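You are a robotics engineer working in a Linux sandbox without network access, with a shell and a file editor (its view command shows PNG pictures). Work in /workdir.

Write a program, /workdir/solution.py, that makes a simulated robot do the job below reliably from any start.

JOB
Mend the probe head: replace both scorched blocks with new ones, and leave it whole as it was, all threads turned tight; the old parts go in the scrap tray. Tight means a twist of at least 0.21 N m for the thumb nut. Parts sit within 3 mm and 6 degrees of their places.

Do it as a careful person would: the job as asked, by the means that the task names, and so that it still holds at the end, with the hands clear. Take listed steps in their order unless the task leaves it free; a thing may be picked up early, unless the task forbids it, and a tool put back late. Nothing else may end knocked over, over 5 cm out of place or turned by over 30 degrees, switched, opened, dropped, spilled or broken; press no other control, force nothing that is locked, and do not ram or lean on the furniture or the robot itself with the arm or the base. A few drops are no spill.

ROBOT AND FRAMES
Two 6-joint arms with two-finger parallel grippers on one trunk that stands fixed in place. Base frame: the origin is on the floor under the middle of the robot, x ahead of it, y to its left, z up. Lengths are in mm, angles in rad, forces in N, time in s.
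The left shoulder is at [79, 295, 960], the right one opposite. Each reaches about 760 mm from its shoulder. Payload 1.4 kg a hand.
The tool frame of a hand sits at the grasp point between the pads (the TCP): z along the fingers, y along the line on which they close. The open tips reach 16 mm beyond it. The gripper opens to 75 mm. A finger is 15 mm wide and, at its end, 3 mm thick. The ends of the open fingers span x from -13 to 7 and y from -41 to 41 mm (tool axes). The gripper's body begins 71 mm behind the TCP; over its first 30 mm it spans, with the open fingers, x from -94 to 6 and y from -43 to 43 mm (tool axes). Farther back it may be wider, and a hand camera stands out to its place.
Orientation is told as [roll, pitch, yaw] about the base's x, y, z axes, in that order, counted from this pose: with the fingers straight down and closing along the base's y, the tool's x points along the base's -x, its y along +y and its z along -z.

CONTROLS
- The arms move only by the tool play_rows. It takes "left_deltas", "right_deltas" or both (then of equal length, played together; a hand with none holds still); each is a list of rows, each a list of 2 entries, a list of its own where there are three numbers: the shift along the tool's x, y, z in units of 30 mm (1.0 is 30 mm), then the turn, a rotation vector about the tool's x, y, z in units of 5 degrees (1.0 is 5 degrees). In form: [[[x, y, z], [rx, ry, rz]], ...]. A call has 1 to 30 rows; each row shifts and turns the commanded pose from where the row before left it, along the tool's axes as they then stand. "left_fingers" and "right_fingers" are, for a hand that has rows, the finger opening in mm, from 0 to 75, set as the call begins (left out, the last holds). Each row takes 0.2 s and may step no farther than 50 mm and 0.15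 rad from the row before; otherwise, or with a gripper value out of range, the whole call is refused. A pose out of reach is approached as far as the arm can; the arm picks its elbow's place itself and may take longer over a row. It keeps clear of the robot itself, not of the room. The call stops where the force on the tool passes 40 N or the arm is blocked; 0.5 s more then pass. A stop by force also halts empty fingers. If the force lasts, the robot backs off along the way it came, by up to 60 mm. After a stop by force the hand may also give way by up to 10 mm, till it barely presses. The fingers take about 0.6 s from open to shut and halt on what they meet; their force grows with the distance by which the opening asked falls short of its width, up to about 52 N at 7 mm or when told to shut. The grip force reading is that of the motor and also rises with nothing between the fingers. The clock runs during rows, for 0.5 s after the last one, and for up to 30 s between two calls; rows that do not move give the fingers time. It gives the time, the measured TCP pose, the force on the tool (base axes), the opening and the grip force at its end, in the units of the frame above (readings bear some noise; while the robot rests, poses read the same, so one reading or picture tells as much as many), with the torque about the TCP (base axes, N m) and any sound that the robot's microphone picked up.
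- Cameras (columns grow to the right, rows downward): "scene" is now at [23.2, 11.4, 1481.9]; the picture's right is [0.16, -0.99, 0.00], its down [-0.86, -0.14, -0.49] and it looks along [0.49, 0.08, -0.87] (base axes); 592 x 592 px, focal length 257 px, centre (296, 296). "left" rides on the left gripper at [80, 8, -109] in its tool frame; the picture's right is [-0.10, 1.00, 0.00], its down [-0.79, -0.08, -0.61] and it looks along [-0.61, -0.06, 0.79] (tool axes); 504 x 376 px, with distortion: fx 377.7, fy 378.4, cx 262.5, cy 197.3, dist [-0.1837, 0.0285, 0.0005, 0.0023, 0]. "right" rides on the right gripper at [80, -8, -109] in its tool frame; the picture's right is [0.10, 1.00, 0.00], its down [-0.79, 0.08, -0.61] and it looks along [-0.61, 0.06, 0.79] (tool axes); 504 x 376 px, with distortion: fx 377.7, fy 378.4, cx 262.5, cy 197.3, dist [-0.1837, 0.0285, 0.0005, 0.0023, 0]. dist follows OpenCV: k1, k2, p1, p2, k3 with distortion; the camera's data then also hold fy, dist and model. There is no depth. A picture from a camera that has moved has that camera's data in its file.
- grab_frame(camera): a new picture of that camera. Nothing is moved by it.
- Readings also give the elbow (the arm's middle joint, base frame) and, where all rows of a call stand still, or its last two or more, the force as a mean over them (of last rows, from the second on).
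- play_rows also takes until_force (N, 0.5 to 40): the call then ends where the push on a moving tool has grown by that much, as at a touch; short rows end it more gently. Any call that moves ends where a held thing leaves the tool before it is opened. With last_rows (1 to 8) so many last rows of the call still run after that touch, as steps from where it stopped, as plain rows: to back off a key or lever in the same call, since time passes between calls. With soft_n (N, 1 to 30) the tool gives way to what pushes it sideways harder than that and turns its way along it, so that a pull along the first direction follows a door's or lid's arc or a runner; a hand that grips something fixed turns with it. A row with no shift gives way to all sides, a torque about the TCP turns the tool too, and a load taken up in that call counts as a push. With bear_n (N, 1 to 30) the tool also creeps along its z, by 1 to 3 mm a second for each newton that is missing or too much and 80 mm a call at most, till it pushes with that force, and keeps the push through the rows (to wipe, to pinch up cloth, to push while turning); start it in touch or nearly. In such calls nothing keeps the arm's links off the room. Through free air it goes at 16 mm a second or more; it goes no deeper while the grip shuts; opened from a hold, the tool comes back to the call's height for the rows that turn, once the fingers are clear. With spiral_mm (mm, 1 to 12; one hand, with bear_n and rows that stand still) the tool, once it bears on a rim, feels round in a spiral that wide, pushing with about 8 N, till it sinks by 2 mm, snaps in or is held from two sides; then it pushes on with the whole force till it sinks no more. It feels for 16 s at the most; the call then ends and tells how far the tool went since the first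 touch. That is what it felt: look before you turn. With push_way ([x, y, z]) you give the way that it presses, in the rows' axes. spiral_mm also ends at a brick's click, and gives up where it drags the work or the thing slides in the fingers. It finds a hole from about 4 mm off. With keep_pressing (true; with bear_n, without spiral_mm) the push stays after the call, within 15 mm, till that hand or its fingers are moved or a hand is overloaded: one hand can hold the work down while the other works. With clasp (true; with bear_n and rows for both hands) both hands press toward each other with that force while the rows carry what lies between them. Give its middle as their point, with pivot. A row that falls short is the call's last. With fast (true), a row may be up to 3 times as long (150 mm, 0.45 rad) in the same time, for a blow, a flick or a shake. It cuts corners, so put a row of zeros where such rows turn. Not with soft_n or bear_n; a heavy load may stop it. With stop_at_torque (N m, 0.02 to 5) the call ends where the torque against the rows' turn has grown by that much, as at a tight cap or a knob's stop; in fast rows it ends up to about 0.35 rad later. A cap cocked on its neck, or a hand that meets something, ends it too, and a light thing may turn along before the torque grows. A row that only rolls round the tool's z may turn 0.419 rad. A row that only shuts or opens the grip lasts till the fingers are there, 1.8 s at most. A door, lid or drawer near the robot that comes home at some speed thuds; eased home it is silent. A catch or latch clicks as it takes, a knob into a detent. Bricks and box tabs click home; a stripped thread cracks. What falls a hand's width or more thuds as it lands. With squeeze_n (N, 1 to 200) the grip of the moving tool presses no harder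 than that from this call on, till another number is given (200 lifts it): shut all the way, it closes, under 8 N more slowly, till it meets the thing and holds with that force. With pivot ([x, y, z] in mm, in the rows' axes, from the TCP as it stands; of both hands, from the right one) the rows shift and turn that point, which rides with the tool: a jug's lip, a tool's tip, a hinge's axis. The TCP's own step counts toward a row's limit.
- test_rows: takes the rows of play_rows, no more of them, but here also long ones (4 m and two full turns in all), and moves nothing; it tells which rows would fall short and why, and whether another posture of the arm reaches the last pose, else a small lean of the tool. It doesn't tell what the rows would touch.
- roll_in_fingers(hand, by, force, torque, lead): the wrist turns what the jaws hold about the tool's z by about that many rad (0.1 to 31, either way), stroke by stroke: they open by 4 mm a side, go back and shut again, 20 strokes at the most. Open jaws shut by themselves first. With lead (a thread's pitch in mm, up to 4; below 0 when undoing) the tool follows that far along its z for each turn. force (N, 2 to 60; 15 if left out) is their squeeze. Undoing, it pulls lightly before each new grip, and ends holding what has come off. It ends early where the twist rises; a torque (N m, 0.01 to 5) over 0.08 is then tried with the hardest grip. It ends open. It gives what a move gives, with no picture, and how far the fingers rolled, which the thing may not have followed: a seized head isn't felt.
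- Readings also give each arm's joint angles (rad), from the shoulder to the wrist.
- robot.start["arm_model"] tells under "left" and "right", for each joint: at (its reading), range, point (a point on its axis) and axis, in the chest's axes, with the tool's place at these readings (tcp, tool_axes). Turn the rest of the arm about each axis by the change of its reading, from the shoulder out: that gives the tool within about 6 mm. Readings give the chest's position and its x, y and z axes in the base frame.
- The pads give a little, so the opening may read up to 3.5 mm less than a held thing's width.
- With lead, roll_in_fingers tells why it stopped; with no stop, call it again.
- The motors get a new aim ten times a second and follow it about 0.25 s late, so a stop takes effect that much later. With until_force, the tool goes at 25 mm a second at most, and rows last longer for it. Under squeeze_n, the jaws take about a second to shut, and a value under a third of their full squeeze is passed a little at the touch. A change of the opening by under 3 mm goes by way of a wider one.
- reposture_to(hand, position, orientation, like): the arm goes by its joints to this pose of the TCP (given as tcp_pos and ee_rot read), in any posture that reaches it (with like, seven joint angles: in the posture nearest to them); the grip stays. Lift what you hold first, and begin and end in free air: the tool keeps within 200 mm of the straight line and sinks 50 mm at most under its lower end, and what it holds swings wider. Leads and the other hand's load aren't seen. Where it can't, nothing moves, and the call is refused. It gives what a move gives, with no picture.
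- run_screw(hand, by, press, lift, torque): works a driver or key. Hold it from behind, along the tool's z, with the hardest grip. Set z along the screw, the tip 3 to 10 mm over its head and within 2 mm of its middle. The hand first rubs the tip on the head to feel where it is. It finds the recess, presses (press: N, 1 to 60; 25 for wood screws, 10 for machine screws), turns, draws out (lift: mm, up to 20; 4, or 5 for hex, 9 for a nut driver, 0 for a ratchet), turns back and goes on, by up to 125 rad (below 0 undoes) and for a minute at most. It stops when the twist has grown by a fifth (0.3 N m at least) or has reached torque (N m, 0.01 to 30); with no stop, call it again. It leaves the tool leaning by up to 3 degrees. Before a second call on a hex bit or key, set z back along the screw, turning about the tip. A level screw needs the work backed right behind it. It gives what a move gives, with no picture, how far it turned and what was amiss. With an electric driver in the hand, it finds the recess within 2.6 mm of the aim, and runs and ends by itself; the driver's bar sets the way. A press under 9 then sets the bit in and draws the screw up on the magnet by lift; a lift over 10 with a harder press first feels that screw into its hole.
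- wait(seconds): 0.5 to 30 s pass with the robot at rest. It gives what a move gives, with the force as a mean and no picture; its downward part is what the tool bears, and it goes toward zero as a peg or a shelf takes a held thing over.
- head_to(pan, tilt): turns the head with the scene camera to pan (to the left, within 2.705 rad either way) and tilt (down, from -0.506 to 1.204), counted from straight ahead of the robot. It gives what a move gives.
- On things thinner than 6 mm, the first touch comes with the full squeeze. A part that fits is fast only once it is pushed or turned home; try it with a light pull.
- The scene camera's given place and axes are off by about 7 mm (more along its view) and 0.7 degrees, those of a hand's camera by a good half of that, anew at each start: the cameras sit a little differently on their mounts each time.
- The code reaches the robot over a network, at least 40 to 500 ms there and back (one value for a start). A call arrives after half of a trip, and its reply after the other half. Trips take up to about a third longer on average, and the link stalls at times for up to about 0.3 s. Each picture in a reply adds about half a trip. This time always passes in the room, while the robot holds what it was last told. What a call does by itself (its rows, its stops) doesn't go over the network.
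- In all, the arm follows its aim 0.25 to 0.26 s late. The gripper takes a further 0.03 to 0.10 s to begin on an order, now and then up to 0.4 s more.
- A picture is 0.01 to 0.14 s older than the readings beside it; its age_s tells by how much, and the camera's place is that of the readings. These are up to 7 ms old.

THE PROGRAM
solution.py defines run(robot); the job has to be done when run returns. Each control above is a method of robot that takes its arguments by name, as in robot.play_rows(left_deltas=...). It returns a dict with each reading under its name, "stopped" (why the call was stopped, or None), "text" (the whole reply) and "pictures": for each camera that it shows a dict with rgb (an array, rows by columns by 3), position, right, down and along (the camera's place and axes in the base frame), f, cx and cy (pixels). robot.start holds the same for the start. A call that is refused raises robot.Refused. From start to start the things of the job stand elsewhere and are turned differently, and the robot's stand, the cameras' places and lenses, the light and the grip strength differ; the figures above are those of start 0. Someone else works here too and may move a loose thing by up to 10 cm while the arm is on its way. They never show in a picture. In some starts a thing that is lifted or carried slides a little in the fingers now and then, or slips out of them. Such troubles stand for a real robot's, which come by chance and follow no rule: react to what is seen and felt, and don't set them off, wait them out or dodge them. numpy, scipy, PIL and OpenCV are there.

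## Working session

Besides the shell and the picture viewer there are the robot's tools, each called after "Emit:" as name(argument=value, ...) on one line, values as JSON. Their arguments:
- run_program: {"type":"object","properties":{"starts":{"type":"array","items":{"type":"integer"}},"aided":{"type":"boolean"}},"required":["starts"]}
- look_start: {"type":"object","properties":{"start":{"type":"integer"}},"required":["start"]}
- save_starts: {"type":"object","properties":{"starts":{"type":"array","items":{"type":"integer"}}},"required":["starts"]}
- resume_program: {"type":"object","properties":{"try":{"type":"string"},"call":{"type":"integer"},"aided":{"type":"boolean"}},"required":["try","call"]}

Start 0 reads:
clock: 0.0
left_tcp_pos: [322.9, 227.4, 1017.1]
left_ee_rot: [-0.006, -0.004, -0.005]
left_ft_force: [-0.2, -0.8, -1.3]
left_torque: [-0.02, -0.04, 0.01]
left_gripper_width: 75.1
left_grasp_force: 0.0
left_joint angles: [0.23, 0.171, 0.0, 1.492, 1.475, 1.567, 0.225]
left_elbow: [122.9, 285.0, 1220.1]
right_tcp_pos: [312.3, -118.3, 978.3]
right_ee_rot: [0.009, -0.002, 0.002]
right_ft_force: [-0.5, -0.5, -0.2]
right_torque: [-0.02, 0.0, 0.03]
right_gripper_width: 75.1
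right_grasp_force: 0.0
right_joint angles: [0.546, 0.284, 0.0, 1.508, 1.344, 1.564, 0.545]
right_elbow: [140.0, -250.9, 1213.0]
chest position: [0.1, -0.1, 960.1]
chest axes: [[1.0, -0.0002, 0.0], [0.0002, 1.0, 0.0], [0.0, 0.0, 1.0]]
head pan, tilt: [0.164, 1.056]
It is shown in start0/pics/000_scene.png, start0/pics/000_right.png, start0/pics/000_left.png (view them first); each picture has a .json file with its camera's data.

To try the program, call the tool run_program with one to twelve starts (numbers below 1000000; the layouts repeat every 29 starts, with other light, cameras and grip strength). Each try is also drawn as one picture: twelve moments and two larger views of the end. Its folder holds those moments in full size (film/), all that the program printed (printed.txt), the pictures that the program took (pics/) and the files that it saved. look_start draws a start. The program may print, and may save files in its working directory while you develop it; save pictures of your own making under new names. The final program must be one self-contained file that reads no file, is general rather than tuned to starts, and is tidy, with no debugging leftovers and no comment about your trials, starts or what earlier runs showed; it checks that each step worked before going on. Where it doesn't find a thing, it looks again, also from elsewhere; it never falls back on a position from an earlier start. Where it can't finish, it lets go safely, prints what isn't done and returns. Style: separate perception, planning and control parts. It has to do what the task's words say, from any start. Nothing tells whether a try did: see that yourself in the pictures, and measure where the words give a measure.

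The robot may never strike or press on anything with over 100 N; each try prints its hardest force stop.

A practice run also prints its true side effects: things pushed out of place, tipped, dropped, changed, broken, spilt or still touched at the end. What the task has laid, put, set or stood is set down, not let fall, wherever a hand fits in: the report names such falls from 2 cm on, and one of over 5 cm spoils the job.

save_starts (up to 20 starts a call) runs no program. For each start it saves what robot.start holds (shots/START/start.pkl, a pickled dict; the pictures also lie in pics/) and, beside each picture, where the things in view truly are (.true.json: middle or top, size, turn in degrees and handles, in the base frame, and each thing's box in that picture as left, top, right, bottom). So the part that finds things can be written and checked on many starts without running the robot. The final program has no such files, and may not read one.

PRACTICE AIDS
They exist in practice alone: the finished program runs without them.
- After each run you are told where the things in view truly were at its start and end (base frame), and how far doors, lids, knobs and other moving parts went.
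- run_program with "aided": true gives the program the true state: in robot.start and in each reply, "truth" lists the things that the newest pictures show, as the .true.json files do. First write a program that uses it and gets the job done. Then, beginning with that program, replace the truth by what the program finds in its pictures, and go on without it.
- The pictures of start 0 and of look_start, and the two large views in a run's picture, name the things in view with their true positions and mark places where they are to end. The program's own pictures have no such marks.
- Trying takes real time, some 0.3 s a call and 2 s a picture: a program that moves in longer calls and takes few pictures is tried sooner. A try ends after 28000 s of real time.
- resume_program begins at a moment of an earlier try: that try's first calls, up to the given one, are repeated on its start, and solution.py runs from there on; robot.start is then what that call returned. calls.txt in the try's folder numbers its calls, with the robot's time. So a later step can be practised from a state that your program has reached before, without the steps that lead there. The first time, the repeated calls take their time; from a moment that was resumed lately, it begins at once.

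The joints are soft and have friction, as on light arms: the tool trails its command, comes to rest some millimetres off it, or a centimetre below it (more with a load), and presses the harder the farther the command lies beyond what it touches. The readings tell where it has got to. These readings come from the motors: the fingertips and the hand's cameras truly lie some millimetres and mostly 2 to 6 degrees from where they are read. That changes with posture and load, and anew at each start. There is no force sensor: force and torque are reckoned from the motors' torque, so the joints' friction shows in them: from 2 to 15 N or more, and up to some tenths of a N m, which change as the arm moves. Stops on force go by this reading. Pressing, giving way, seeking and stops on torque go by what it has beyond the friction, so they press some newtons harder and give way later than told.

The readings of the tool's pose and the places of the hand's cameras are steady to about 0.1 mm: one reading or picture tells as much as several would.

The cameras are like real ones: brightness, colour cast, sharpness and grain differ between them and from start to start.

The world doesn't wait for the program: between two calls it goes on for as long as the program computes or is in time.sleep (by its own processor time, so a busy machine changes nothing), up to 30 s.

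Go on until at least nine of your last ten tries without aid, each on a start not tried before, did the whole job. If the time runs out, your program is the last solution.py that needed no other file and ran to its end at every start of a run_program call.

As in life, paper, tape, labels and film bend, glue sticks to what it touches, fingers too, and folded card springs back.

```bash
cd /workdir; ls -laR . | head -50; cat start0/pics/*.json; nproc; free -g; python3 -V
```

```text
.:
total 16
drwxr-xr-x  4 agent agent 4096 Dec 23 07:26 .
drwxr-xr-x 22 root  root  4096 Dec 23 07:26 ..
drwxr-xr-x  2 agent agent 4096 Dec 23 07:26 pics
drwxr-xr-x  3 agent agent 4096 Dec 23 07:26 start0

./pics:
total 8
drwxr-xr-x 2 agent agent 4096 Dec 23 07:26 .
drwxr-xr-x 4 agent agent 4096 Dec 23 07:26 ..

./start0:
total 12
drwxr-xr-x 3 agent agent 4096 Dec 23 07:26 .
drwxr-xr-x 4 agent agent 4096 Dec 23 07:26 ..
drwxr-xr-x 2 agent agent 4096 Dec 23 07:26 pics

./start0/pics:
total 948
drwxr-xr-x 2 agent agent   4096 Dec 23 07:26 .
drwxr-xr-x 3 agent agent   4096 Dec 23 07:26 ..
-rw-r--r-- 1 agent agent    275 Jan  1  1970 000_left.json
-rw-r--r-- 1 agent agent 285760 Jan  1  1970 000_left.png
-rw-r--r-- 1 agent agent    275 Jan  1  1970 000_right.json
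-rw-r--r-- 1 agent agent 230605 Jan  1  1970 000_right.png
-rw-r--r-- 1 agent agent    190 Jan  1  1970 000_scene.json
-rw-r--r-- 1 agent agent 429715 Jan  1  1970 000_scene.png
{"position": [243.3, 236.3, 1126.5], "right": [0.1036, 0.9946, -0.0054], "down": [0.7845, -0.0784, 0.6152], "along": [0.6115, -0.068, -0.7884], "f": 377.7, "cx": 262.5, "cy": 197.3, "fy": 378.4, "dist": [-0.1837, 0.0285, 0.0005, 0.0023, 0], "model": "radial", "age_s": 0.086}{"position": [231.6, -128.0, 1086.7], "right": [-0.0993, 0.9951, 0.0079], "down": [0.7855, 0.0735, 0.6145], "along": [0.6109, 0.0672, -0.7889], "f": 377.7, "cx": 262.5, "cy": 197.3, "fy": 378.4, "dist": [-0.1837, 0.0285, 0.0005, 0.0023, 0], "model": "radial", "age_s": 0.105}{"position": [23.2, 11.4, 1481.9], "right": [0.1631, -0.9866, 0.0], "down": [-0.8583, -0.1419, -0.4931], "along": [0.4865, 0.0804, -0.87], "f": 256.9, "cx": 296.0, "cy": 296.0, "age_s": 0.1}2
               total        used        free      shared  buff/cache   available
Mem:               3           0           3           0           0           3
Swap:              0           0           0
Python 3.13.15
```

View /workdir/start0/pics/000_scene.png

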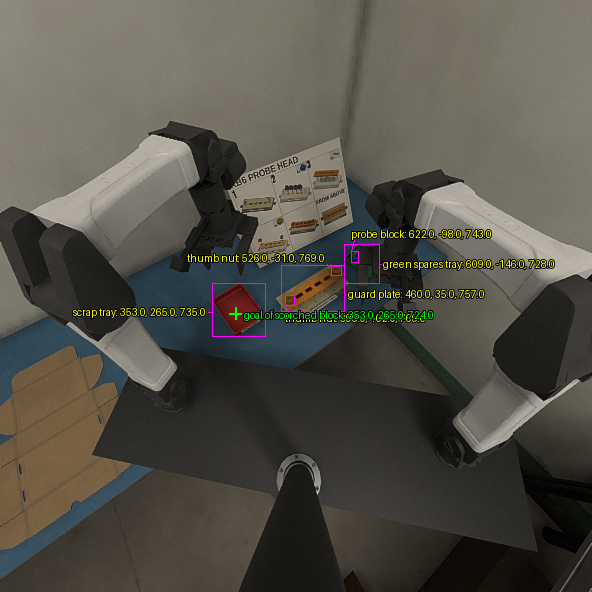

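View /workdir/start0/pics/000_right.png

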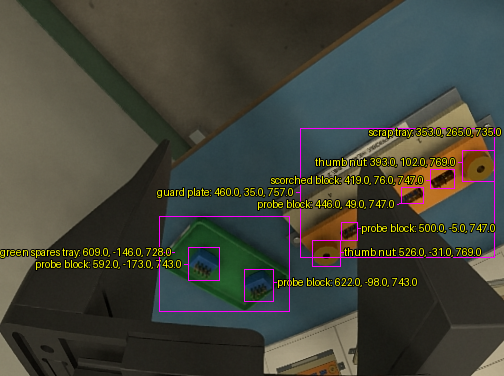

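View /workdir/start0/pics/000_left.png

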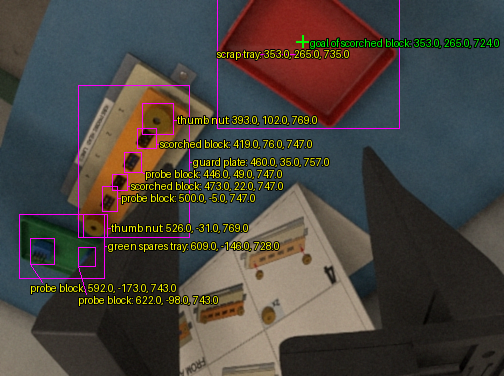

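Emit:
save_starts(starts=[0,1,2,3,4,5,6,7,8,9,10,11,12,13,14,15,16,17,18,19])

```text
shots/0: start.pkl, pics/000_scene.true.json, pics/000_right.true.json, pics/000_left.true.json
shots/1: start.pkl, pics/000_scene.true.json, pics/000_right.true.json, pics/000_left.true.json
shots/2: start.pkl, pics/000_scene.true.json, pics/000_right.true.json, pics/000_left.true.json
shots/3: start.pkl, pics/000_scene.true.json, pics/000_right.true.json, pics/000_left.true.json
shots/4: start.pkl, pics/000_scene.true.json, pics/000_right.true.json, pics/000_left.true.json
shots/5: start.pkl, pics/000_scene.true.json, pics/000_right.true.json, pics/000_left.true.json
shots/6: start.pkl, pics/000_scene.true.json, pics/000_right.true.json, pics/000_left.true.json
shots/7: start.pkl, pics/000_scene.true.json, pics/000_right.true.json, pics/000_left.true.json
shots/8: start.pkl, pics/000_scene.true.json, pics/000_right.true.json, pics/000_left.true.json
shots/9: start.pkl, pics/000_scene.true.json, pics/000_right.true.json, pics/000_left.true.json
shots/10: start.pkl, pics/000_scene.true.json, pics/000_right.true.json, pics/000_left.true.json
shots/11: start.pkl, pics/000_scene.true.json, pics/000_right.true.json, pics/000_left.true.json
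shots/12: start.pkl, pics/000_scene.true.json, pics/000_right.true.json, pics/000_left.true.json
shots/13: start.pkl, pics/000_scene.true.json, pics/000_right.true.json, pics/000_left.true.json
shots/14: start.pkl, pics/000_scene.true.json, pics/000_right.true.json, pics/000_left.true.json
shots/15: start.pkl, pics/000_scene.true.json, pics/000_right.true.json, pics/000_left.true.json
shots/16: start.pkl, pics/000_scene.true.json, pics/000_right.true.json, pics/000_left.true.json
shots/17: start.pkl, pics/000_scene.true.json, pics/000_right.true.json, pics/000_left.true.json
shots/18: start.pkl, pics/000_scene.true.json, pics/000_right.true.json, pics/000_left.true.json
shots/19: start.pkl, pics/000_scene.true.json, pics/000_right.true.json, pics/000_left.true.json
```

```bash
cd /workdir; ls shots/0 shots/0/pics; cat shots/0/pics/*.true.json; python3 -c "
import pickle
d=pickle.load(open('shots/0/start.pkl','rb'))
for k,v in d.items():
    if k!='pictures': print(k,v)
"; pip list 2>/dev/null
```

```text
shots/0:
pics
start.pkl

shots/0/pics:
000_left.json
000_left.png
000_left.true.json
000_right.json
000_right.png
000_right.true.json
000_scene.json
000_scene.png
000_scene.true.json
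{"time_s": 0.0, "things": [{"name": "guard plate", "centre": [460.0, 35.0, 757.0], "size": [224.0, 52.0, 8.0], "yaw": -45.0, "tilt": 0, "foot_top_z": [753.0, 761.0], "box": [78, 85, 189, 237]}, {"name": "probe block", "centre": [592.0, -173.0, 743.0], "size": [30.0, 24.0, 38.0], "yaw": 57.0, "tilt": 0, "foot_top_z": [724.0, 762.0], "box": [30, 238, 54, 264]}, {"name": "probe block", "centre": [446.0, 49.0, 747.0], "size": [30.0, 24.0, 38.0], "yaw": -45.0, "tilt": 0, "foot_top_z": [728.0, 766.0], "box": [124, 152, 141, 172]}, {"name": "probe block", "centre": [622.0, -98.0, 743.0], "size": [30.0, 24.0, 38.0], "yaw": 129.0, "tilt": 0, "foot_top_z": [724.0, 762.0], "box": [78, 247, 95, 266]}, {"name": "probe block", "centre": [500.0, -5.0, 747.0], "size": [30.0, 24.0, 38.0], "yaw": -45.0, "tilt": 0, "foot_top_z": [728.0, 766.0], "box": [102, 186, 117, 211]}, {"name": "thumb nut", "centre": [393.0, 102.0, 769.0], "size": [30.0, 30.0, 17.0], "yaw": -45.0, "tilt": 0, "foot_top_z": [761.0, 778.0], "box": [142, 103, 173, 134]}, {"name": "thumb nut", "centre": [526.0, -31.0, 769.0], "size": [30.0, 30.0, 17.0], "yaw": -45.0, "tilt": 0, "foot_top_z": [761.0, 778.0], "box": [83, 214, 107, 237]}, {"name": "scorched block", "centre": [419.0, 76.0, 747.0], "size": [30.0, 24.0, 38.0], "yaw": -45.0, "tilt": 0, "foot_top_z": [728.0, 766.0], "box": [137, 128, 156, 148]}, {"name": "scorched block", "centre": [473.0, 22.0, 747.0], "size": [30.0, 24.0, 38.0], "yaw": -45.0, "tilt": 0, "foot_top_z": [728.0, 766.0], "box": [112, 174, 127, 190]}, {"name": "scrap tray", "top": [353.0, 265.0, 724.0], "size": [100.0, 140.0], "yaw": -43.0}, {"name": "scrap tray", "centre": [353.0, 265.0, 735.0], "size": [110.0, 150.0, 30.0], "yaw": -43.0, "tilt": 0, "foot_top_z": [720.0, 750.0], "box": [217, -25, 399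, 128]}, {"name": "green spares tray", "centre": [609.0, -146.0, 728.0], "size": [100.0, 150.0, 16.0], "yaw": -33.0, "tilt": 0, "foot_top_z": [720.0, 736.0], "box": [19, 214, 104, 278]}]}{"time_s": 0.0, "things": [{"name": "guard plate", "centre": [460.0, 35.0, 757.0], "size": [224.0, 52.0, 8.0], "yaw": -45.0, "tilt": 0, "foot_top_z": [753.0, 761.0], "box": [300, 128, 494, 257]}, {"name": "probe block", "centre": [592.0, -173.0, 743.0], "size": [30.0, 24.0, 38.0], "yaw": 57.0, "tilt": 0, "foot_top_z": [724.0, 762.0], "box": [188, 247, 219, 280]}, {"name": "probe block", "centre": [446.0, 49.0, 747.0], "size": [30.0, 24.0, 38.0], "yaw": -45.0, "tilt": 0, "foot_top_z": [728.0, 766.0], "box": [401, 187, 423, 203]}, {"name": "probe block", "centre": [622.0, -98.0, 743.0], "size": [30.0, 24.0, 38.0], "yaw": 129.0, "tilt": 0, "foot_top_z": [724.0, 762.0], "box": [244, 269, 273, 301]}, {"name": "probe block", "centre": [500.0, -5.0, 747.0], "size": [30.0, 24.0, 38.0], "yaw": -45.0, "tilt": 0, "foot_top_z": [728.0, 766.0], "box": [341, 222, 357, 240]}, {"name": "thumb nut", "centre": [393.0, 102.0, 769.0], "size": [30.0, 30.0, 17.0], "yaw": -45.0, "tilt": 0, "foot_top_z": [761.0, 778.0], "box": [462, 150, 494, 181]}, {"name": "thumb nut", "centre": [526.0, -31.0, 769.0], "size": [30.0, 30.0, 17.0], "yaw": -45.0, "tilt": 0, "foot_top_z": [761.0, 778.0], "box": [312, 240, 340, 266]}, {"name": "scorched block", "centre": [419.0, 76.0, 747.0], "size": [30.0, 24.0, 38.0], "yaw": -45.0, "tilt": 0, "foot_top_z": [728.0, 766.0], "box": [430, 169, 454, 188]}, {"name": "scorched block", "centre": [473.0, 22.0, 747.0], "size": [30.0, 24.0, 38.0], "yaw": -45.0, "tilt": 0, "foot_top_z": [728.0, 766.0]}, {"name": "scrap tray", "top": [353.0, 265.0, 724.0], "size": [100.0, 140.0], "yaw": -43.0},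 {"name": "scrap tray", "centre": [353.0, 265.0, 735.0], "size": [110.0, 150.0, 30.0], "yaw": -43.0, "tilt": 0, "foot_top_z": [720.0, 750.0], "box": [529, 101, 547, 164]}, {"name": "green spares tray", "centre": [609.0, -146.0, 728.0], "size": [100.0, 150.0, 16.0], "yaw": -33.0, "tilt": 0, "foot_top_z": [720.0, 736.0], "box": [159, 216, 289, 311]}]}{"time_s": 0.0, "things": [{"name": "guard plate", "centre": [460.0, 35.0, 757.0], "size": [224.0, 52.0, 8.0], "yaw": -45.0, "tilt": 0, "foot_top_z": [753.0, 761.0], "box": [281, 265, 344, 311]}, {"name": "probe block", "centre": [592.0, -173.0, 743.0], "size": [30.0, 24.0, 38.0], "yaw": 57.0, "tilt": 0, "foot_top_z": [724.0, 762.0]}, {"name": "probe block", "centre": [446.0, 49.0, 747.0], "size": [30.0, 24.0, 38.0], "yaw": -45.0, "tilt": 0, "foot_top_z": [728.0, 766.0]}, {"name": "probe block", "centre": [622.0, -98.0, 743.0], "size": [30.0, 24.0, 38.0], "yaw": 129.0, "tilt": 0, "foot_top_z": [724.0, 762.0], "box": [351, 251, 358, 262]}, {"name": "probe block", "centre": [500.0, -5.0, 747.0], "size": [30.0, 24.0, 38.0], "yaw": -45.0, "tilt": 0, "foot_top_z": [728.0, 766.0]}, {"name": "thumb nut", "centre": [393.0, 102.0, 769.0], "size": [30.0, 30.0, 17.0], "yaw": -45.0, "tilt": 0, "foot_top_z": [761.0, 778.0], "box": [285, 295, 294, 305]}, {"name": "thumb nut", "centre": [526.0, -31.0, 769.0], "size": [30.0, 30.0, 17.0], "yaw": -45.0, "tilt": 0, "foot_top_z": [761.0, 778.0], "box": [331, 266, 341, 275]}, {"name": "scorched block", "centre": [419.0, 76.0, 747.0], "size": [30.0, 24.0, 38.0], "yaw": -45.0, "tilt": 0, "foot_top_z": [728.0, 766.0]}, {"name": "scorched block", "centre": [473.0, 22.0, 747.0], "size": [30.0, 24.0, 38.0], "yaw": -45.0, "tilt": 0, "foot_top_z": [728.0, 766.0]}, {"name": "scrap tray", "top": [353.0, 265.0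, 724.0], "size": [100.0, 140.0], "yaw": -43.0}, {"name": "scrap tray", "centre": [353.0, 265.0, 735.0], "size": [110.0, 150.0, 30.0], "yaw": -43.0, "tilt": 0, "foot_top_z": [720.0, 750.0], "box": [212, 283, 265, 336]}, {"name": "green spares tray", "centre": [609.0, -146.0, 728.0], "size": [100.0, 150.0, 16.0], "yaw": -33.0, "tilt": 0, "foot_top_z": [720.0, 736.0], "box": [344, 244, 379, 283]}]}stopped None
text clock: 0.0
left_tcp_pos: [322.9, 227.4, 1017.1]
left_ee_rot: [-0.006, -0.004, -0.005]
left_ft_force: [-0.2, -0.8, -1.3]
left_torque: [-0.02, -0.04, 0.01]
left_gripper_width: 75.1
left_grasp_force: 0.0
left_joint angles: [0.23, 0.171, 0.0, 1.492, 1.475, 1.567, 0.225]
left_elbow: [122.9, 285.0, 1220.1]
right_tcp_pos: [312.3, -118.3, 978.3]
right_ee_rot: [0.009, -0.002, 0.002]
right_ft_force: [-0.5, -0.5, -0.2]
right_torque: [-0.02, 0.0, 0.03]
right_gripper_width: 75.1
right_grasp_force: 0.0
right_joint angles: [0.546, 0.284, 0.0, 1.508, 1.344, 1.564, 0.545]
right_elbow: [140.0, -250.9, 1213.0]
chest position: [0.1, -0.1, 960.1]
chest axes: [[1.0, -0.0002, 0.0], [0.0002, 1.0, 0.0], [0.0, 0.0, 1.0]]
head pan, tilt: [0.164, 1.056]
clock 0.0
left_tcp_pos [322.9, 227.4, 1017.1]
left_ee_rot [-0.006, -0.004, -0.005]
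left_ft_force [-0.2, -0.8, -1.3]
left_torque [-0.02, -0.04, 0.01]
left_gripper_width 75.1
left_grasp_force 0.0
left_joint angles [0.23, 0.171, 0.0, 1.492, 1.475, 1.567, 0.225]
left_elbow [122.9, 285.0, 1220.1]
right_tcp_pos [312.3, -118.3, 978.3]
right_ee_rot [0.009, -0.002, 0.002]
right_ft_force [-0.5, -0.5, -0.2]
right_torque [-0.02, 0.0, 0.03]
right_gripper_width 75.1
right_grasp_force 0.0
right_joint angles [0.546, 0.284, 0.0, 1.508, 1.344, 1.564, 0.545]
right_elbow [140.0, -250.9, 1213.0]
chest position [0.1, -0.1, 960.1]
chest axes [[1.0, -0.0002, 0.0], [0.0002, 1.0, 0.0], [0.0, 0.0, 1.0]]
head pan, tilt [0.164, 1.056]
arm_model {'left': {'at': [0.23038, 0.17034, 0.0, 1.49208, 1.47445, 1.56696, 0.22497], 'range': [[-2.58309, 3.01942], [-1.53589, 2.05949], [0.0, 0.0], [0.03491, 3.05433], [-1.53589, 1.53589], [0.03491, 3.10669], [-2.05949, 2.05949]], 'point': [[60.0, 300.0, -40.9], [79.5, 295.4, 0.0], [79.5, 295.4, 0.0], [123.0, 285.2, 260.2], [365.9, 228.2, 297.5], [404.7, 219.1, 223.7], [366.4, 228.0, 188.2]], 'axis': [[0.0, 0.0, -1.0], [0.2284, 0.9736, 0.0], [0.0, 0.0, 0.0], [0.2284, 0.9736, 0.0], [0.2284, 0.9736, 0.0], [0.9736, -0.2284, 0.0047], [-0.0037, 0.0049, 1.0]], 'slides': [False, False, False, False, False, False, False], 'tcp': [322.9, 227.6, 57.0], 'tool_axes': [[-1.0, 0.0054, -0.0038], [0.0055, 1.0, -0.0048], [0.0037, -0.0049, -1.0]]}, 'right': {'at': [0.54681, 0.28362, 0.0, 1.50709, 1.34408, 1.56416, 0.54437], 'range': [[-2.58309, 3.01942], [-1.53589, 2.05949], [0.0, 0.0], [0.03491, 3.05433], [-1.53589, 1.53589], [0.03491, 3.10669], [-2.05949, 2.05949]], 'point': [[60.0, -300.0, -40.9], [77.1, -289.6, 0.0], [77.1, -289.6, 0.0], [140.2, -251.2, 253.5], [355.6, -120.0, 258.6], [389.8, -99.3, 184.8], [356.1, -119.5, 149.3]], 'axis': [[0.0, 0.0, 1.0], [-0.5199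, 0.8542, 0.0], [0.0, 0.0, 0.0], [-0.5199, 0.8542, 0.0], [-0.5199, 0.8542, 0.0], [-0.8542, -0.5199, -0.0068], [0.0024, 0.0092, -1.0]], 'slides': [False, False, False, False, False, False, False], 'tcp': [312.4, -118.4, 18.2], 'tool_axes': [[-1.0, -0.0024, -0.0024], [-0.0025, 1.0, 0.0092], [0.0024, 0.0092, -1.0]]}}
```

Emit:
save_starts(starts=[20,21,22,23,24,25,26,27,28])

```text
shots/20: start.pkl, pics/000_scene.true.json, pics/000_right.true.json, pics/000_left.true.json
shots/21: start.pkl, pics/000_scene.true.json, pics/000_right.true.json, pics/000_left.true.json
shots/22: start.pkl, pics/000_scene.true.json, pics/000_right.true.json, pics/000_left.true.json
shots/23: start.pkl, pics/000_scene.true.json, pics/000_right.true.json, pics/000_left.true.json
shots/24: start.pkl, pics/000_scene.true.json, pics/000_right.true.json, pics/000_left.true.json
shots/25: start.pkl, pics/000_scene.true.json, pics/000_right.true.json, pics/000_left.true.json
shots/26: start.pkl, pics/000_scene.true.json, pics/000_right.true.json, pics/000_left.true.json
shots/27: start.pkl, pics/000_scene.true.json, pics/000_right.true.json, pics/000_left.true.json
shots/28: start.pkl, pics/000_scene.true.json, pics/000_right.true.json, pics/000_left.true.json
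```

```bash
cd /workdir; ls; python3 -c "
import numpy, scipy, cv2, PIL; print(numpy.__version__, scipy.__version__, cv2.__version__, PIL.__version__)
try:
    import matplotlib; print('mpl')
except Exception as e: print(e)
try:
    import sklearn; print('sk')
except Exception as e: print(e)
"; which gcc g++
```

```text
pics
shots
start0
2.3.5 1.16.1 4.12.0 12.3.0
No module named 'matplotlib'
No module named 'sklearn'which: no gcc in (/usr/local/sbin:/usr/local/bin:/usr/sbin:/usr/bin:/sbin:/bin)
which: no g++ in (/usr/local/sbin:/usr/local/bin:/usr/sbin:/usr/bin:/sbin:/bin)
```

```bash
cd /workdir; mkdir -p dev; cat > dev/layouts.py <<'E'
import json,pickle,glob
for s in range(29):
    T={}
    for c in ['scene','left','right']:
        for t in json.load(open(f'shots/{s}/pics/000_{c}.true.json'))['things']:
            if 'centre' in t: T[(t['name'],tuple(t['centre']))]=t
    d=pickle.load(open(f'shots/{s}/start.pkl','rb'))
    print('---',s,d['left_tcp_pos'],d['right_tcp_pos'],d['head pan, tilt'],d['chest position'])
    for k in sorted(T):
        t=T[k]
        if t['name']=='probe block' and t['centre'][2]>T[[q for q in T if q[0]=='guard plate'][0]]['centre'][2]-12: continue
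        print('   ',t['name'],t['centre'],t['size'],t['yaw'])
E
python3 dev/layouts.py
```

```text
--- 0 [322.9, 227.4, 1017.1] [312.3, -118.3, 978.3] [0.164, 1.056] [0.1, -0.1, 960.1]
    green spares tray [609.0, -146.0, 728.0] [100.0, 150.0, 16.0] -33.0
    guard plate [460.0, 35.0, 757.0] [224.0, 52.0, 8.0] -45.0
    probe block [592.0, -173.0, 743.0] [30.0, 24.0, 38.0] 57.0
    probe block [622.0, -98.0, 743.0] [30.0, 24.0, 38.0] 129.0
    scorched block [419.0, 76.0, 747.0] [30.0, 24.0, 38.0] -45.0
    scorched block [473.0, 22.0, 747.0] [30.0, 24.0, 38.0] -45.0
    scrap tray [353.0, 265.0, 735.0] [110.0, 150.0, 30.0] -43.0
    thumb nut [393.0, 102.0, 769.0] [30.0, 30.0, 17.0] -45.0
    thumb nut [526.0, -31.0, 769.0] [30.0, 30.0, 17.0] -45.0
--- 1 [307.9, 128.8, 957.2] [315.0, -111.8, 957.0] [0.068, 1.155] [-0.0, -0.1, 959.8]
    green spares tray [540.0, -192.0, 728.0] [100.0, 150.0, 16.0] -63.0
    guard plate [424.0, 0.0, 757.0] [224.0, 52.0, 8.0] -45.0
    leaflet [592.0, 194.0, 853.0] [420.0, 193.0, 265.0] -34.0
    probe block [506.0, -237.0, 743.0] [30.0, 24.0, 38.0] 81.0
    probe block [548.0, -183.0, 743.0] [30.0, 24.0, 38.0] -94.0
    scorched block [384.0, 40.0, 747.0] [30.0, 24.0, 38.0] -45.0
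    scorched block [438.0, -14.0, 747.0] [30.0, 24.0, 38.0] -45.0
    scrap tray [231.0, 203.0, 735.0] [110.0, 150.0, 30.0] -49.0
    thumb nut [358.0, 66.0, 769.0] [30.0, 30.0, 17.0] -45.0
    thumb nut [491.0, -67.0, 769.0] [30.0, 30.0, 17.0] -45.0
--- 2 [307.8, 132.8, 956.7] [287.3, -169.9, 1003.9] [-0.063, 0.979] [0.1, 0.1, 960.0]
    fuse carton [430.0, 435.0, 728.0] [42.0, 30.0, 16.0] -95.0
    green spares tray [509.0, -316.0, 728.0] [100.0, 150.0, 16.0] -83.0
    guard plate [500.0, -50.0, 757.0] [224.0, 52.0, 8.0] -90.0
    probe block [477.0, -320.0, 743.0] [30.0, 24.0, 38.0] 7.0
    probe block [541.0, -312.0, 743.0] [30.0, 24.0, 38.0] 13.0
    scorched block [500.0, -69.0, 747.0] [30.0, 24.0, 38.0] -90.0
    scorched block [500.0, 7.0, 747.0] [30.0, 24.0, 38.0] -90.0
    scrap tray [562.0, 153.0, 735.0] [110.0, 150.0, 30.0] -100.0
    screw carton [530.0, 438.0, 728.0] [46.0, 34.0, 16.0] -87.0
    thumb nut [500.0, -144.0, 769.0] [30.0, 30.0, 17.0] -90.0
    thumb nut [500.0, 44.0, 769.0] [30.0, 30.0, 17.0] -90.0
--- 3 [348.8, 187.5, 956.9] [306.2, -133.8, 957.0] [-0.021, 1.159] [0.0, 0.1, 959.9]
    green spares tray [562.0, -200.0, 728.0] [100.0, 150.0, 16.0] -45.0
    guard plate [424.0, 0.0, 757.0] [224.0, 52.0, 8.0] -45.0
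    leaflet [615.0, 162.0, 853.0] [420.0, 193.0, 265.0] -65.0
    probe block [539.0, -222.0, 743.0] [30.0, 24.0, 38.0] 45.0
    probe block [588.0, -162.0, 743.0] [30.0, 24.0, 38.0] 86.0
    scorched block [384.0, 40.0, 747.0] [30.0, 24.0, 38.0] -45.0
    scorched block [438.0, -14.0, 747.0] [30.0, 24.0, 38.0] -45.0
    scrap tray [218.0, 151.0, 735.0] [110.0, 150.0, 30.0] -70.0
    thumb nut [358.0, 66.0, 769.0] [30.0, 30.0, 17.0] -45.0
    thumb nut [491.0, -67.0, 769.0] [30.0, 30.0, 17.0] -45.0
--- 4 [315.2, 113.9, 956.8] [306.2, -133.1, 957.0] [-0.045, 1.112] [0.2, -0.1, 960.0]
    green spares tray [583.0, -208.0, 728.0] [100.0, 150.0, 16.0] -32.0
    guard plate [460.0, -35.0, 757.0] [224.0, 52.0, 8.0] -45.0
    leaflet [612.0, 178.0, 853.0] [420.0, 193.0, 265.0] -24.0
    probe block [593.0, -157.0, 743.0] [30.0, 24.0, 38.0] -77.0
    probe block [631.0, -182.0, 743.0] [30.0, 24.0, 38.0] 146.0
    scorched block [419.0, 5.0, 747.0] [30.0, 24.0, 38.0] -45.0
    scorched block [473.0, -49.0, 747.0] [30.0, 24.0, 38.0] -45.0
    scrap tray [271.0, 136.0, 735.0] [110.0, 150.0, 30.0] -54.0
    thumb nut [393.0, 31.0, 769.0] [30.0, 30.0, 17.0] -45.0
    thumb nut [526.0, -102.0, 769.0] [30.0, 30.0, 17.0] -45.0
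--- 5 [349.0, 186.6, 956.9] [263.2, -459.1, 956.3] [-0.108, 1.152] [-0.1, -0.1, 959.9]
    guard plate [424.0, 0.0, 757.0] [224.0, 52.0, 8.0] -45.0
    leaflet [663.0, 161.0, 853.0] [420.0, 193.0, 265.0] -35.0
    probe block [628.0, -179.0, 743.0] [30.0, 24.0, 38.0] 32.0
    probe block [682.0, -145.0, 743.0] [30.0, 24.0, 38.0] 38.0
    scorched block [384.0, 40.0, 747.0] [30.0, 24.0, 38.0] -45.0
    scorched block [438.0, -13.0, 747.0] [30.0, 24.0, 38.0] -45.0
    scrap tray [198.0, 121.0, 735.0] [110.0, 150.0, 30.0] -44.0
    thumb nut [358.0, 66.0, 769.0] [30.0, 30.0, 17.0] -45.0
    thumb nut [491.0, -66.0, 769.0] [30.0, 30.0, 17.0] -45.0
--- 6 [329.5, 218.7, 956.8] [252.5, -102.8, 1014.1] [0.117, 1.08] [0.1, -0.3, 959.9]
    guard plate [460.0, 35.0, 757.0] [224.0, 52.0, 8.0] -45.0
    leaflet [562.0, 241.0, 853.0] [420.0, 193.0, 265.0] -37.0
    probe block [614.0, -185.0, 743.0] [30.0, 24.0, 38.0] -136.0
    probe block [637.0, -85.0, 743.0] [30.0, 24.0, 38.0] 132.0
    scorched block [419.0, 76.0, 747.0] [30.0, 24.0, 38.0] -45.0
    scorched block [473.0, 22.0, 747.0] [30.0, 24.0, 38.0] -45.0
    scrap tray [297.0, 151.0, 735.0] [110.0, 150.0, 30.0] 138.0
    thumb nut [393.0, 102.0, 769.0] [30.0, 30.0, 17.0] -45.0
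    thumb nut [526.0, -31.0, 769.0] [30.0, 30.0, 17.0] -45.0
--- 7 [359.6, 165.6, 956.9] [304.2, -137.4, 996.8] [-0.012, 1.098] [-0.1, 0.0, 960.0]
    green spares tray [599.0, -198.0, 728.0] [100.0, 150.0, 16.0] -72.0
    guard plate [460.0, -35.0, 757.0] [224.0, 52.0, 8.0] -45.0
    leaflet [748.0, 77.0, 853.0] [420.0, 193.0, 265.0] -38.0
    probe block [569.0, -208.0, 743.0] [30.0, 24.0, 38.0] 18.0
    probe block [629.0, -189.0, 743.0] [30.0, 24.0, 38.0] 24.0
    scorched block [419.0, 5.0, 747.0] [30.0, 24.0, 38.0] -45.0
    scorched block [473.0, -49.0, 747.0] [30.0, 24.0, 38.0] -45.0
    scrap tray [326.0, 175.0, 735.0] [110.0, 150.0, 30.0] -28.0
    thumb nut [393.0, 31.0, 769.0] [30.0, 30.0, 17.0] -45.0
    thumb nut [526.0, -102.0, 769.0] [30.0, 30.0, 17.0] -45.0
--- 8 [349.2, 184.1, 956.9] [320.4, -94.0, 957.1] [0.159, 1.091] [0.1, 0.1, 960.0]
    green spares tray [655.0, -142.0, 728.0] [100.0, 150.0, 16.0] -24.0
    guard plate [495.0, 71.0, 757.0] [224.0, 52.0, 8.0] -45.0
    leaflet [602.0, 233.0, 853.0] [420.0, 193.0, 265.0] -47.0
    probe block [642.0, -172.0, 743.0] [30.0, 24.0, 38.0] 66.0
    probe block [645.0, -116.0, 743.0] [30.0, 24.0, 38.0] 136.0
    scorched block [455.0, 111.0, 747.0] [30.0, 24.0, 38.0] -45.0
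    scorched block [508.0, 57.0, 747.0] [30.0, 24.0, 38.0] -45.0
    scrap tray [290.0, 207.0, 735.0] [110.0, 150.0, 30.0] -33.0
    thumb nut [429.0, 137.0, 769.0] [30.0, 30.0, 17.0] -45.0
    thumb nut [561.0, 4.0, 769.0] [30.0, 30.0, 17.0] -45.0
--- 9 [277.9, 185.1, 1013.3] [311.5, -118.1, 957.3] [0.152, 1.094] [0.1, -0.0, 960.1]
    green spares tray [625.0, -104.0, 728.0] [100.0, 150.0, 16.0] -64.0
    guard plate [460.0, 35.0, 757.0] [224.0, 52.0, 8.0] -45.0
    leaflet [640.0, 218.0, 853.0] [420.0, 193.0, 265.0] -38.0
    probe block [597.0, -119.0, 743.0] [30.0, 24.0, 38.0] 26.0
    probe block [654.0, -90.0, 743.0] [30.0, 24.0, 38.0] 32.0
    scorched block [419.0, 76.0, 747.0] [30.0, 24.0, 38.0] -45.0
    scrap tray [271.0, 218.0, 735.0] [110.0, 150.0, 30.0] -57.0
    thumb nut [393.0, 102.0, 769.0] [30.0, 30.0, 17.0] -45.0
    thumb nut [526.0, -31.0, 769.0] [30.0, 30.0, 17.0] -45.0
--- 10 [256.3, 93.8, 1016.3] [243.7, -480.7, 979.6] [0.075, 0.888] [-0.1, -0.1, 960.1]
    guard plate [495.0, -71.0, 757.0] [224.0, 52.0, 8.0] -45.0
    probe block [658.0, -233.0, 743.0] [30.0, 24.0, 38.0] -111.0
    probe block [695.0, -255.0, 743.0] [30.0, 24.0, 38.0] 44.0
    scorched block [508.0, -84.0, 747.0] [30.0, 24.0, 38.0] -45.0
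    scrap tray [394.0, 187.0, 735.0] [110.0, 150.0, 30.0] -37.0
    thumb nut [429.0, -4.0, 769.0] [30.0, 30.0, 17.0] -45.0
    thumb nut [561.0, -137.0, 769.0] [30.0, 30.0, 17.0] -45.0
--- 11 [264.5, 71.7, 1013.6] [310.2, -124.6, 957.0] [0.056, 1.122] [-0.2, 0.0, 959.9]
    green spares tray [592.0, -238.0, 728.0] [100.0, 150.0, 16.0] -72.0
    guard plate [460.0, -35.0, 757.0] [224.0, 52.0, 8.0] -45.0
    leaflet [616.0, 82.0, 853.0] [420.0, 193.0, 265.0] -39.0
    probe block [561.0, -248.0, 743.0] [30.0, 24.0, 38.0] 18.0
    probe block [633.0, -198.0, 743.0] [30.0, 24.0, 38.0] 155.0
    scorched block [419.0, 5.0, 747.0] [30.0, 24.0, 38.0] -45.0
    scorched block [473.0, -49.0, 747.0] [30.0, 24.0, 38.0] -45.0
    scrap tray [234.0, 130.0, 735.0] [110.0, 150.0, 30.0] -43.0
    thumb nut [393.0, 31.0, 769.0] [30.0, 30.0, 17.0] -45.0
    thumb nut [526.0, -102.0, 769.0] [30.0, 30.0, 17.0] -45.0
--- 12 [257.0, 92.9, 1005.6] [307.5, -130.2, 957.0] [-0.126, 0.983] [0.3, -0.0, 960.0]
    green spares tray [510.0, -311.0, 728.0] [100.0, 150.0, 16.0] -98.0
    guard plate [500.0, -50.0, 757.0] [224.0, 52.0, 8.0] -90.0
    probe block [478.0, -307.0, 743.0] [30.0, 24.0, 38.0] -8.0
    probe block [541.0, -316.0, 743.0] [30.0, 24.0, 38.0] -2.0
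    scorched block [500.0, -69.0, 747.0] [30.0, 24.0, 38.0] -90.0
    scorched block [500.0, 7.0, 747.0] [30.0, 24.0, 38.0] -90.0
    scrap tray [581.0, 190.0, 735.0] [110.0, 150.0, 30.0] -100.0
    thumb nut [500.0, -144.0, 769.0] [30.0, 30.0, 17.0] -90.0
    thumb nut [500.0, 44.0, 769.0] [30.0, 30.0, 17.0] -90.0
--- 13 [353.1, 179.5, 956.7] [306.9, -131.4, 956.9] [0.068, 1.124] [0.2, 0.2, 959.9]
    green spares tray [603.0, -198.0, 728.0] [100.0, 150.0, 16.0] -13.0
    guard plate [424.0, 0.0, 757.0] [224.0, 52.0, 8.0] -45.0
    leaflet [618.0, 126.0, 853.0] [420.0, 193.0, 265.0] -56.0
    probe block [587.0, -142.0, 743.0] [30.0, 24.0, 38.0] 103.0
    probe block [620.0, -255.0, 743.0] [30.0, 24.0, 38.0] -116.0
    scorched block [384.0, 40.0, 747.0] [30.0, 24.0, 38.0] -45.0
    scorched block [438.0, -14.0, 747.0] [30.0, 24.0, 38.0] -45.0
    scrap tray [259.0, 216.0, 735.0] [110.0, 150.0, 30.0] -58.0
    thumb nut [358.0, 66.0, 769.0] [30.0, 30.0, 17.0] -45.0
    thumb nut [491.0, -67.0, 769.0] [30.0, 30.0, 17.0] -45.0
--- 14 [321.1, 232.5, 956.5] [314.3, -111.6, 957.0] [0.225, 1.138] [-0.0, 0.1, 960.0]
    green spares tray [554.0, -188.0, 728.0] [100.0, 150.0, 16.0] -56.0
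    guard plate [389.0, 35.0, 757.0] [224.0, 52.0, 8.0] -45.0
    leaflet [550.0, 282.0, 853.0] [420.0, 193.0, 265.0] -48.0
    probe block [521.0, -176.0, 743.0] [30.0, 24.0, 38.0] -31.0
    probe block [581.0, -170.0, 743.0] [30.0, 24.0, 38.0] 40.0
    scorched block [349.0, 76.0, 747.0] [30.0, 24.0, 38.0] -45.0
    scorched block [402.0, 22.0, 747.0] [30.0, 24.0, 38.0] -45.0
    scrap tray [246.0, 232.0, 735.0] [110.0, 150.0, 30.0] -29.0
    thumb nut [322.0, 102.0, 769.0] [30.0, 30.0, 17.0] -45.0
    thumb nut [455.0, -31.0, 769.0] [30.0, 30.0, 17.0] -45.0
--- 15 [330.6, 218.3, 981.9] [274.4, -441.7, 1016.5] [-0.061, 1.122] [0.1, -0.1, 959.9]
    guard plate [460.0, 35.0, 757.0] [224.0, 52.0, 8.0] -45.0
    leaflet [642.0, 168.0, 853.0] [420.0, 193.0, 265.0] -32.0
    probe block [537.0, -147.0, 743.0] [30.0, 24.0, 38.0] 16.0
    probe block [596.0, -146.0, 743.0] [30.0, 24.0, 38.0] 17.0
    scorched block [419.0, 76.0, 747.0] [30.0, 24.0, 38.0] -45.0
    scorched block [473.0, 22.0, 747.0] [30.0, 24.0, 38.0] -45.0
    scrap tray [270.0, 158.0, 735.0] [110.0, 150.0, 30.0] -7.0
    thumb nut [393.0, 102.0, 769.0] [30.0, 30.0, 17.0] -45.0
    thumb nut [526.0, -31.0, 769.0] [30.0, 30.0, 17.0] -45.0
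--- 16 [255.5, 95.9, 1009.1] [353.1, -175.9, 957.0] [0.183, 1.089] [0.2, -0.1, 960.1]
    green spares tray [699.0, -132.0, 728.0] [100.0, 150.0, 16.0] -8.0
    guard plate [460.0, -35.0, 757.0] [224.0, 52.0, 8.0] -45.0
    leaflet [497.0, 197.0, 853.0] [420.0, 193.0, 265.0] -51.0
    probe block [704.0, -100.0, 743.0] [30.0, 24.0, 38.0] 88.0
    probe block [722.0, -171.0, 743.0] [30.0, 24.0, 38.0] 82.0
    scorched block [419.0, 5.0, 747.0] [30.0, 24.0, 38.0] -45.0
    scorched block [473.0, -49.0, 747.0] [30.0, 24.0, 38.0] -45.0
    scrap tray [269.0, 124.0, 735.0] [110.0, 150.0, 30.0] -47.0
    thumb nut [393.0, 31.0, 769.0] [30.0, 30.0, 17.0] -45.0
    thumb nut [526.0, -102.0, 769.0] [30.0, 30.0, 17.0] -45.0
--- 17 [316.8, 105.2, 956.9] [348.4, -186.8, 956.9] [0.199, 1.115] [-0.0, -0.2, 960.1]
    green spares tray [682.0, -202.0, 728.0] [100.0, 150.0, 16.0] -39.0
    guard plate [460.0, -35.0, 757.0] [224.0, 52.0, 8.0] -45.0
    leaflet [657.0, 105.0, 853.0] [420.0, 193.0, 265.0] -44.0
    probe block [677.0, -173.0, 743.0] [30.0, 24.0, 38.0] 66.0
    probe block [715.0, -204.0, 743.0] [30.0, 24.0, 38.0] 100.0
    scorched block [419.0, 5.0, 747.0] [30.0, 24.0, 38.0] -45.0
    scorched block [473.0, -49.0, 747.0] [30.0, 24.0, 38.0] -45.0
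    scrap tray [270.0, 139.0, 735.0] [110.0, 150.0, 30.0] -73.0
    thumb nut [393.0, 31.0, 769.0] [30.0, 30.0, 17.0] -45.0
    thumb nut [526.0, -102.0, 769.0] [30.0, 30.0, 17.0] -45.0
--- 18 [370.3, 224.1, 956.9] [277.3, -437.9, 982.7] [0.262, 1.201] [-0.1, 0.0, 960.0]
    guard plate [460.0, 35.0, 757.0] [224.0, 52.0, 8.0] -45.0
    leaflet [596.0, 286.0, 853.0] [420.0, 193.0, 265.0] -37.0
    probe block [564.0, -154.0, 743.0] [30.0, 24.0, 38.0] -150.0
    probe block [626.0, -191.0, 743.0] [30.0, 24.0, 38.0] -65.0
    scorched block [419.0, 76.0, 747.0] [30.0, 24.0, 38.0] -45.0
    scorched block [473.0, 22.0, 747.0] [30.0, 24.0, 38.0] -45.0
    scrap tray [302.0, 227.0, 735.0] [110.0, 150.0, 30.0] -70.0
    thumb nut [393.0, 102.0, 769.0] [30.0, 30.0, 17.0] -45.0
    thumb nut [526.0, -31.0, 769.0] [30.0, 30.0, 17.0] -45.0
--- 19 [307.9, 248.3, 956.7] [287.3, -417.3, 955.7] [0.319, 1.021] [-0.0, -0.1, 960.1]
    guard plate [424.0, 71.0, 757.0] [224.0, 52.0, 8.0] -45.0
    leaflet [524.0, 308.0, 853.0] [420.0, 193.0, 265.0] -50.0
    probe block [643.0, -70.0, 743.0] [30.0, 24.0, 38.0] 175.0
    probe block [676.0, -18.0, 743.0] [30.0, 24.0, 38.0] 88.0
    scorched block [384.0, 111.0, 747.0] [30.0, 24.0, 38.0] -45.0
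    scorched block [438.0, 57.0, 747.0] [30.0, 24.0, 38.0] -45.0
    scrap tray [238.0, 251.0, 735.0] [110.0, 150.0, 30.0] -35.0
    thumb nut [358.0, 137.0, 769.0] [30.0, 30.0, 17.0] -45.0
    thumb nut [491.0, 4.0, 769.0] [30.0, 30.0, 17.0] -45.0
--- 20 [300.9, 144.2, 993.7] [316.5, -106.7, 957.2] [0.115, 1.107] [0.0, -0.1, 960.0]
    green spares tray [591.0, -134.0, 728.0] [100.0, 150.0, 16.0] -76.0
    guard plate [460.0, 35.0, 757.0] [224.0, 52.0, 8.0] -45.0
    leaflet [526.0, 279.0, 853.0] [420.0, 193.0, 265.0] -40.0
    probe block [560.0, -141.0, 743.0] [30.0, 24.0, 38.0] 14.0
    probe block [621.0, -103.0, 743.0] [30.0, 24.0, 38.0] 138.0
    scorched block [419.0, 76.0, 747.0] [30.0, 24.0, 38.0] -45.0
    scrap tray [286.0, 144.0, 735.0] [110.0, 150.0, 30.0] -31.0
    thumb nut [393.0, 102.0, 769.0] [30.0, 30.0, 17.0] -45.0
    thumb nut [526.0, -31.0, 769.0] [30.0, 30.0, 17.0] -45.0
--- 21 [295.4, 156.0, 1018.8] [318.5, -101.0, 957.2] [0.101, 1.103] [-0.1, -0.0, 960.0]
    green spares tray [665.0, -109.0, 728.0] [100.0, 150.0, 16.0] -7.0
    guard plate [460.0, 35.0, 757.0] [224.0, 52.0, 8.0] -45.0
    leaflet [550.0, 292.0, 853.0] [420.0, 193.0, 265.0] -47.0
    probe block [674.0, -163.0, 743.0] [30.0, 24.0, 38.0] -8.0
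    probe block [698.0, -64.0, 743.0] [30.0, 24.0, 38.0] -147.0
    scorched block [419.0, 76.0, 747.0] [30.0, 24.0, 38.0] -45.0
    scorched block [473.0, 22.0, 747.0] [30.0, 24.0, 38.0] -45.0
    scrap tray [255.0, 216.0, 735.0] [110.0, 150.0, 30.0] -57.0
    thumb nut [393.0, 102.0, 769.0] [30.0, 30.0, 17.0] -45.0
    thumb nut [526.0, -31.0, 769.0] [30.0, 30.0, 17.0] -45.0
--- 22 [355.1, 174.6, 957.0] [261.4, -457.3, 988.5] [0.04, 1.15] [-0.0, -0.1, 960.0]
    guard plate [424.0, 0.0, 757.0] [224.0, 52.0, 8.0] -45.0
    leaflet [627.0, 125.0, 853.0] [420.0, 193.0, 265.0] -32.0
    probe block [515.0, -185.0, 743.0] [30.0, 24.0, 38.0] -66.0
    probe block [603.0, -170.0, 743.0] [30.0, 24.0, 38.0] -69.0
    scorched block [384.0, 40.0, 747.0] [30.0, 24.0, 38.0] -45.0
    scorched block [438.0, -14.0, 747.0] [30.0, 24.0, 38.0] -45.0
    scrap tray [200.0, 116.0, 735.0] [110.0, 150.0, 30.0] -43.0
    thumb nut [358.0, 66.0, 769.0] [30.0, 30.0, 17.0] -45.0
    thumb nut [491.0, -67.0, 769.0] [30.0, 30.0, 17.0] -45.0
--- 23 [270.5, -37.7, 957.4] [315.6, -355.9, 987.1] [-0.628, 1.18] [0.0, 0.0, 960.2]
    fuse carton [230.0, 185.0, 728.0] [42.0, 30.0, 16.0] -95.0
    green spares tray [271.0, -495.0, 728.0] [100.0, 150.0, 16.0] -101.0
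    guard plate [300.0, -300.0, 757.0] [224.0, 52.0, 8.0] -90.0
    leaflet [545.0, -338.0, 853.0] [420.0, 193.0, 265.0] -76.0Traceback (most recent call last):
  File "/workdir/dev/layouts.py", line 12, in <module>
    print('   ',t['name'],t['centre'],t['size'],t['yaw'])
                                      ~^^^^^^^^
KeyError: 'size'
```

```bash
cd /workdir; cat > dev/mont.py <<'E'
import sys,cv2,numpy as np
def mont(ims,cols,out,scale=1,labels=None):
    h=max(i.shape[0] for i in ims);w=max(i.shape[1] for i in ims)
    rows=(len(ims)+cols-1)//cols
    M=np.zeros((rows*h,cols*w,3),np.uint8)
    for k,i in enumerate(ims):
        i=i.copy()
        if labels: cv2.putText(i,str(labels[k]),(4,16),cv2.FONT_HERSHEY_SIMPLEX,0.5,(0,255,255),1)
        M[k//cols*h:k//cols*h+i.shape[0],k%cols*w:k%cols*w+i.shape[1]]=i
    if scale!=1: M=cv2.resize(M,None,fx=scale,fy=scale,interpolation=cv2.INTER_CUBIC if scale>1 else cv2.INTER_AREA)
    cv2.imwrite(out,M)
if __name__=='__main__':
    out=sys.argv[1];cols=int(sys.argv[2]);sc=float(sys.argv[3])
    fs=sys.argv[4:]
    mont([cv2.imread(f) for f in fs],cols,out,sc,['/'.join(f.split('/')[-3:]).replace('/pics','')[-28:] for f in fs])
E
mkdir -p v; python3 - <<'E'
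import cv2,sys
sys.path.insert(0,'dev')
from mont import mont
mont([cv2.imread(f'shots/{s}/pics/000_scene.png')[100:400,120:480] for s in range(15)],5,'v/a.png',1,list(range(15)))
mont([cv2.imread(f'shots/{s}/pics/000_scene.png')[100:400,120:480] for s in range(15,29)],5,'v/b.png',1,list(range(15,29)))
E
```

```text
(no output)
```

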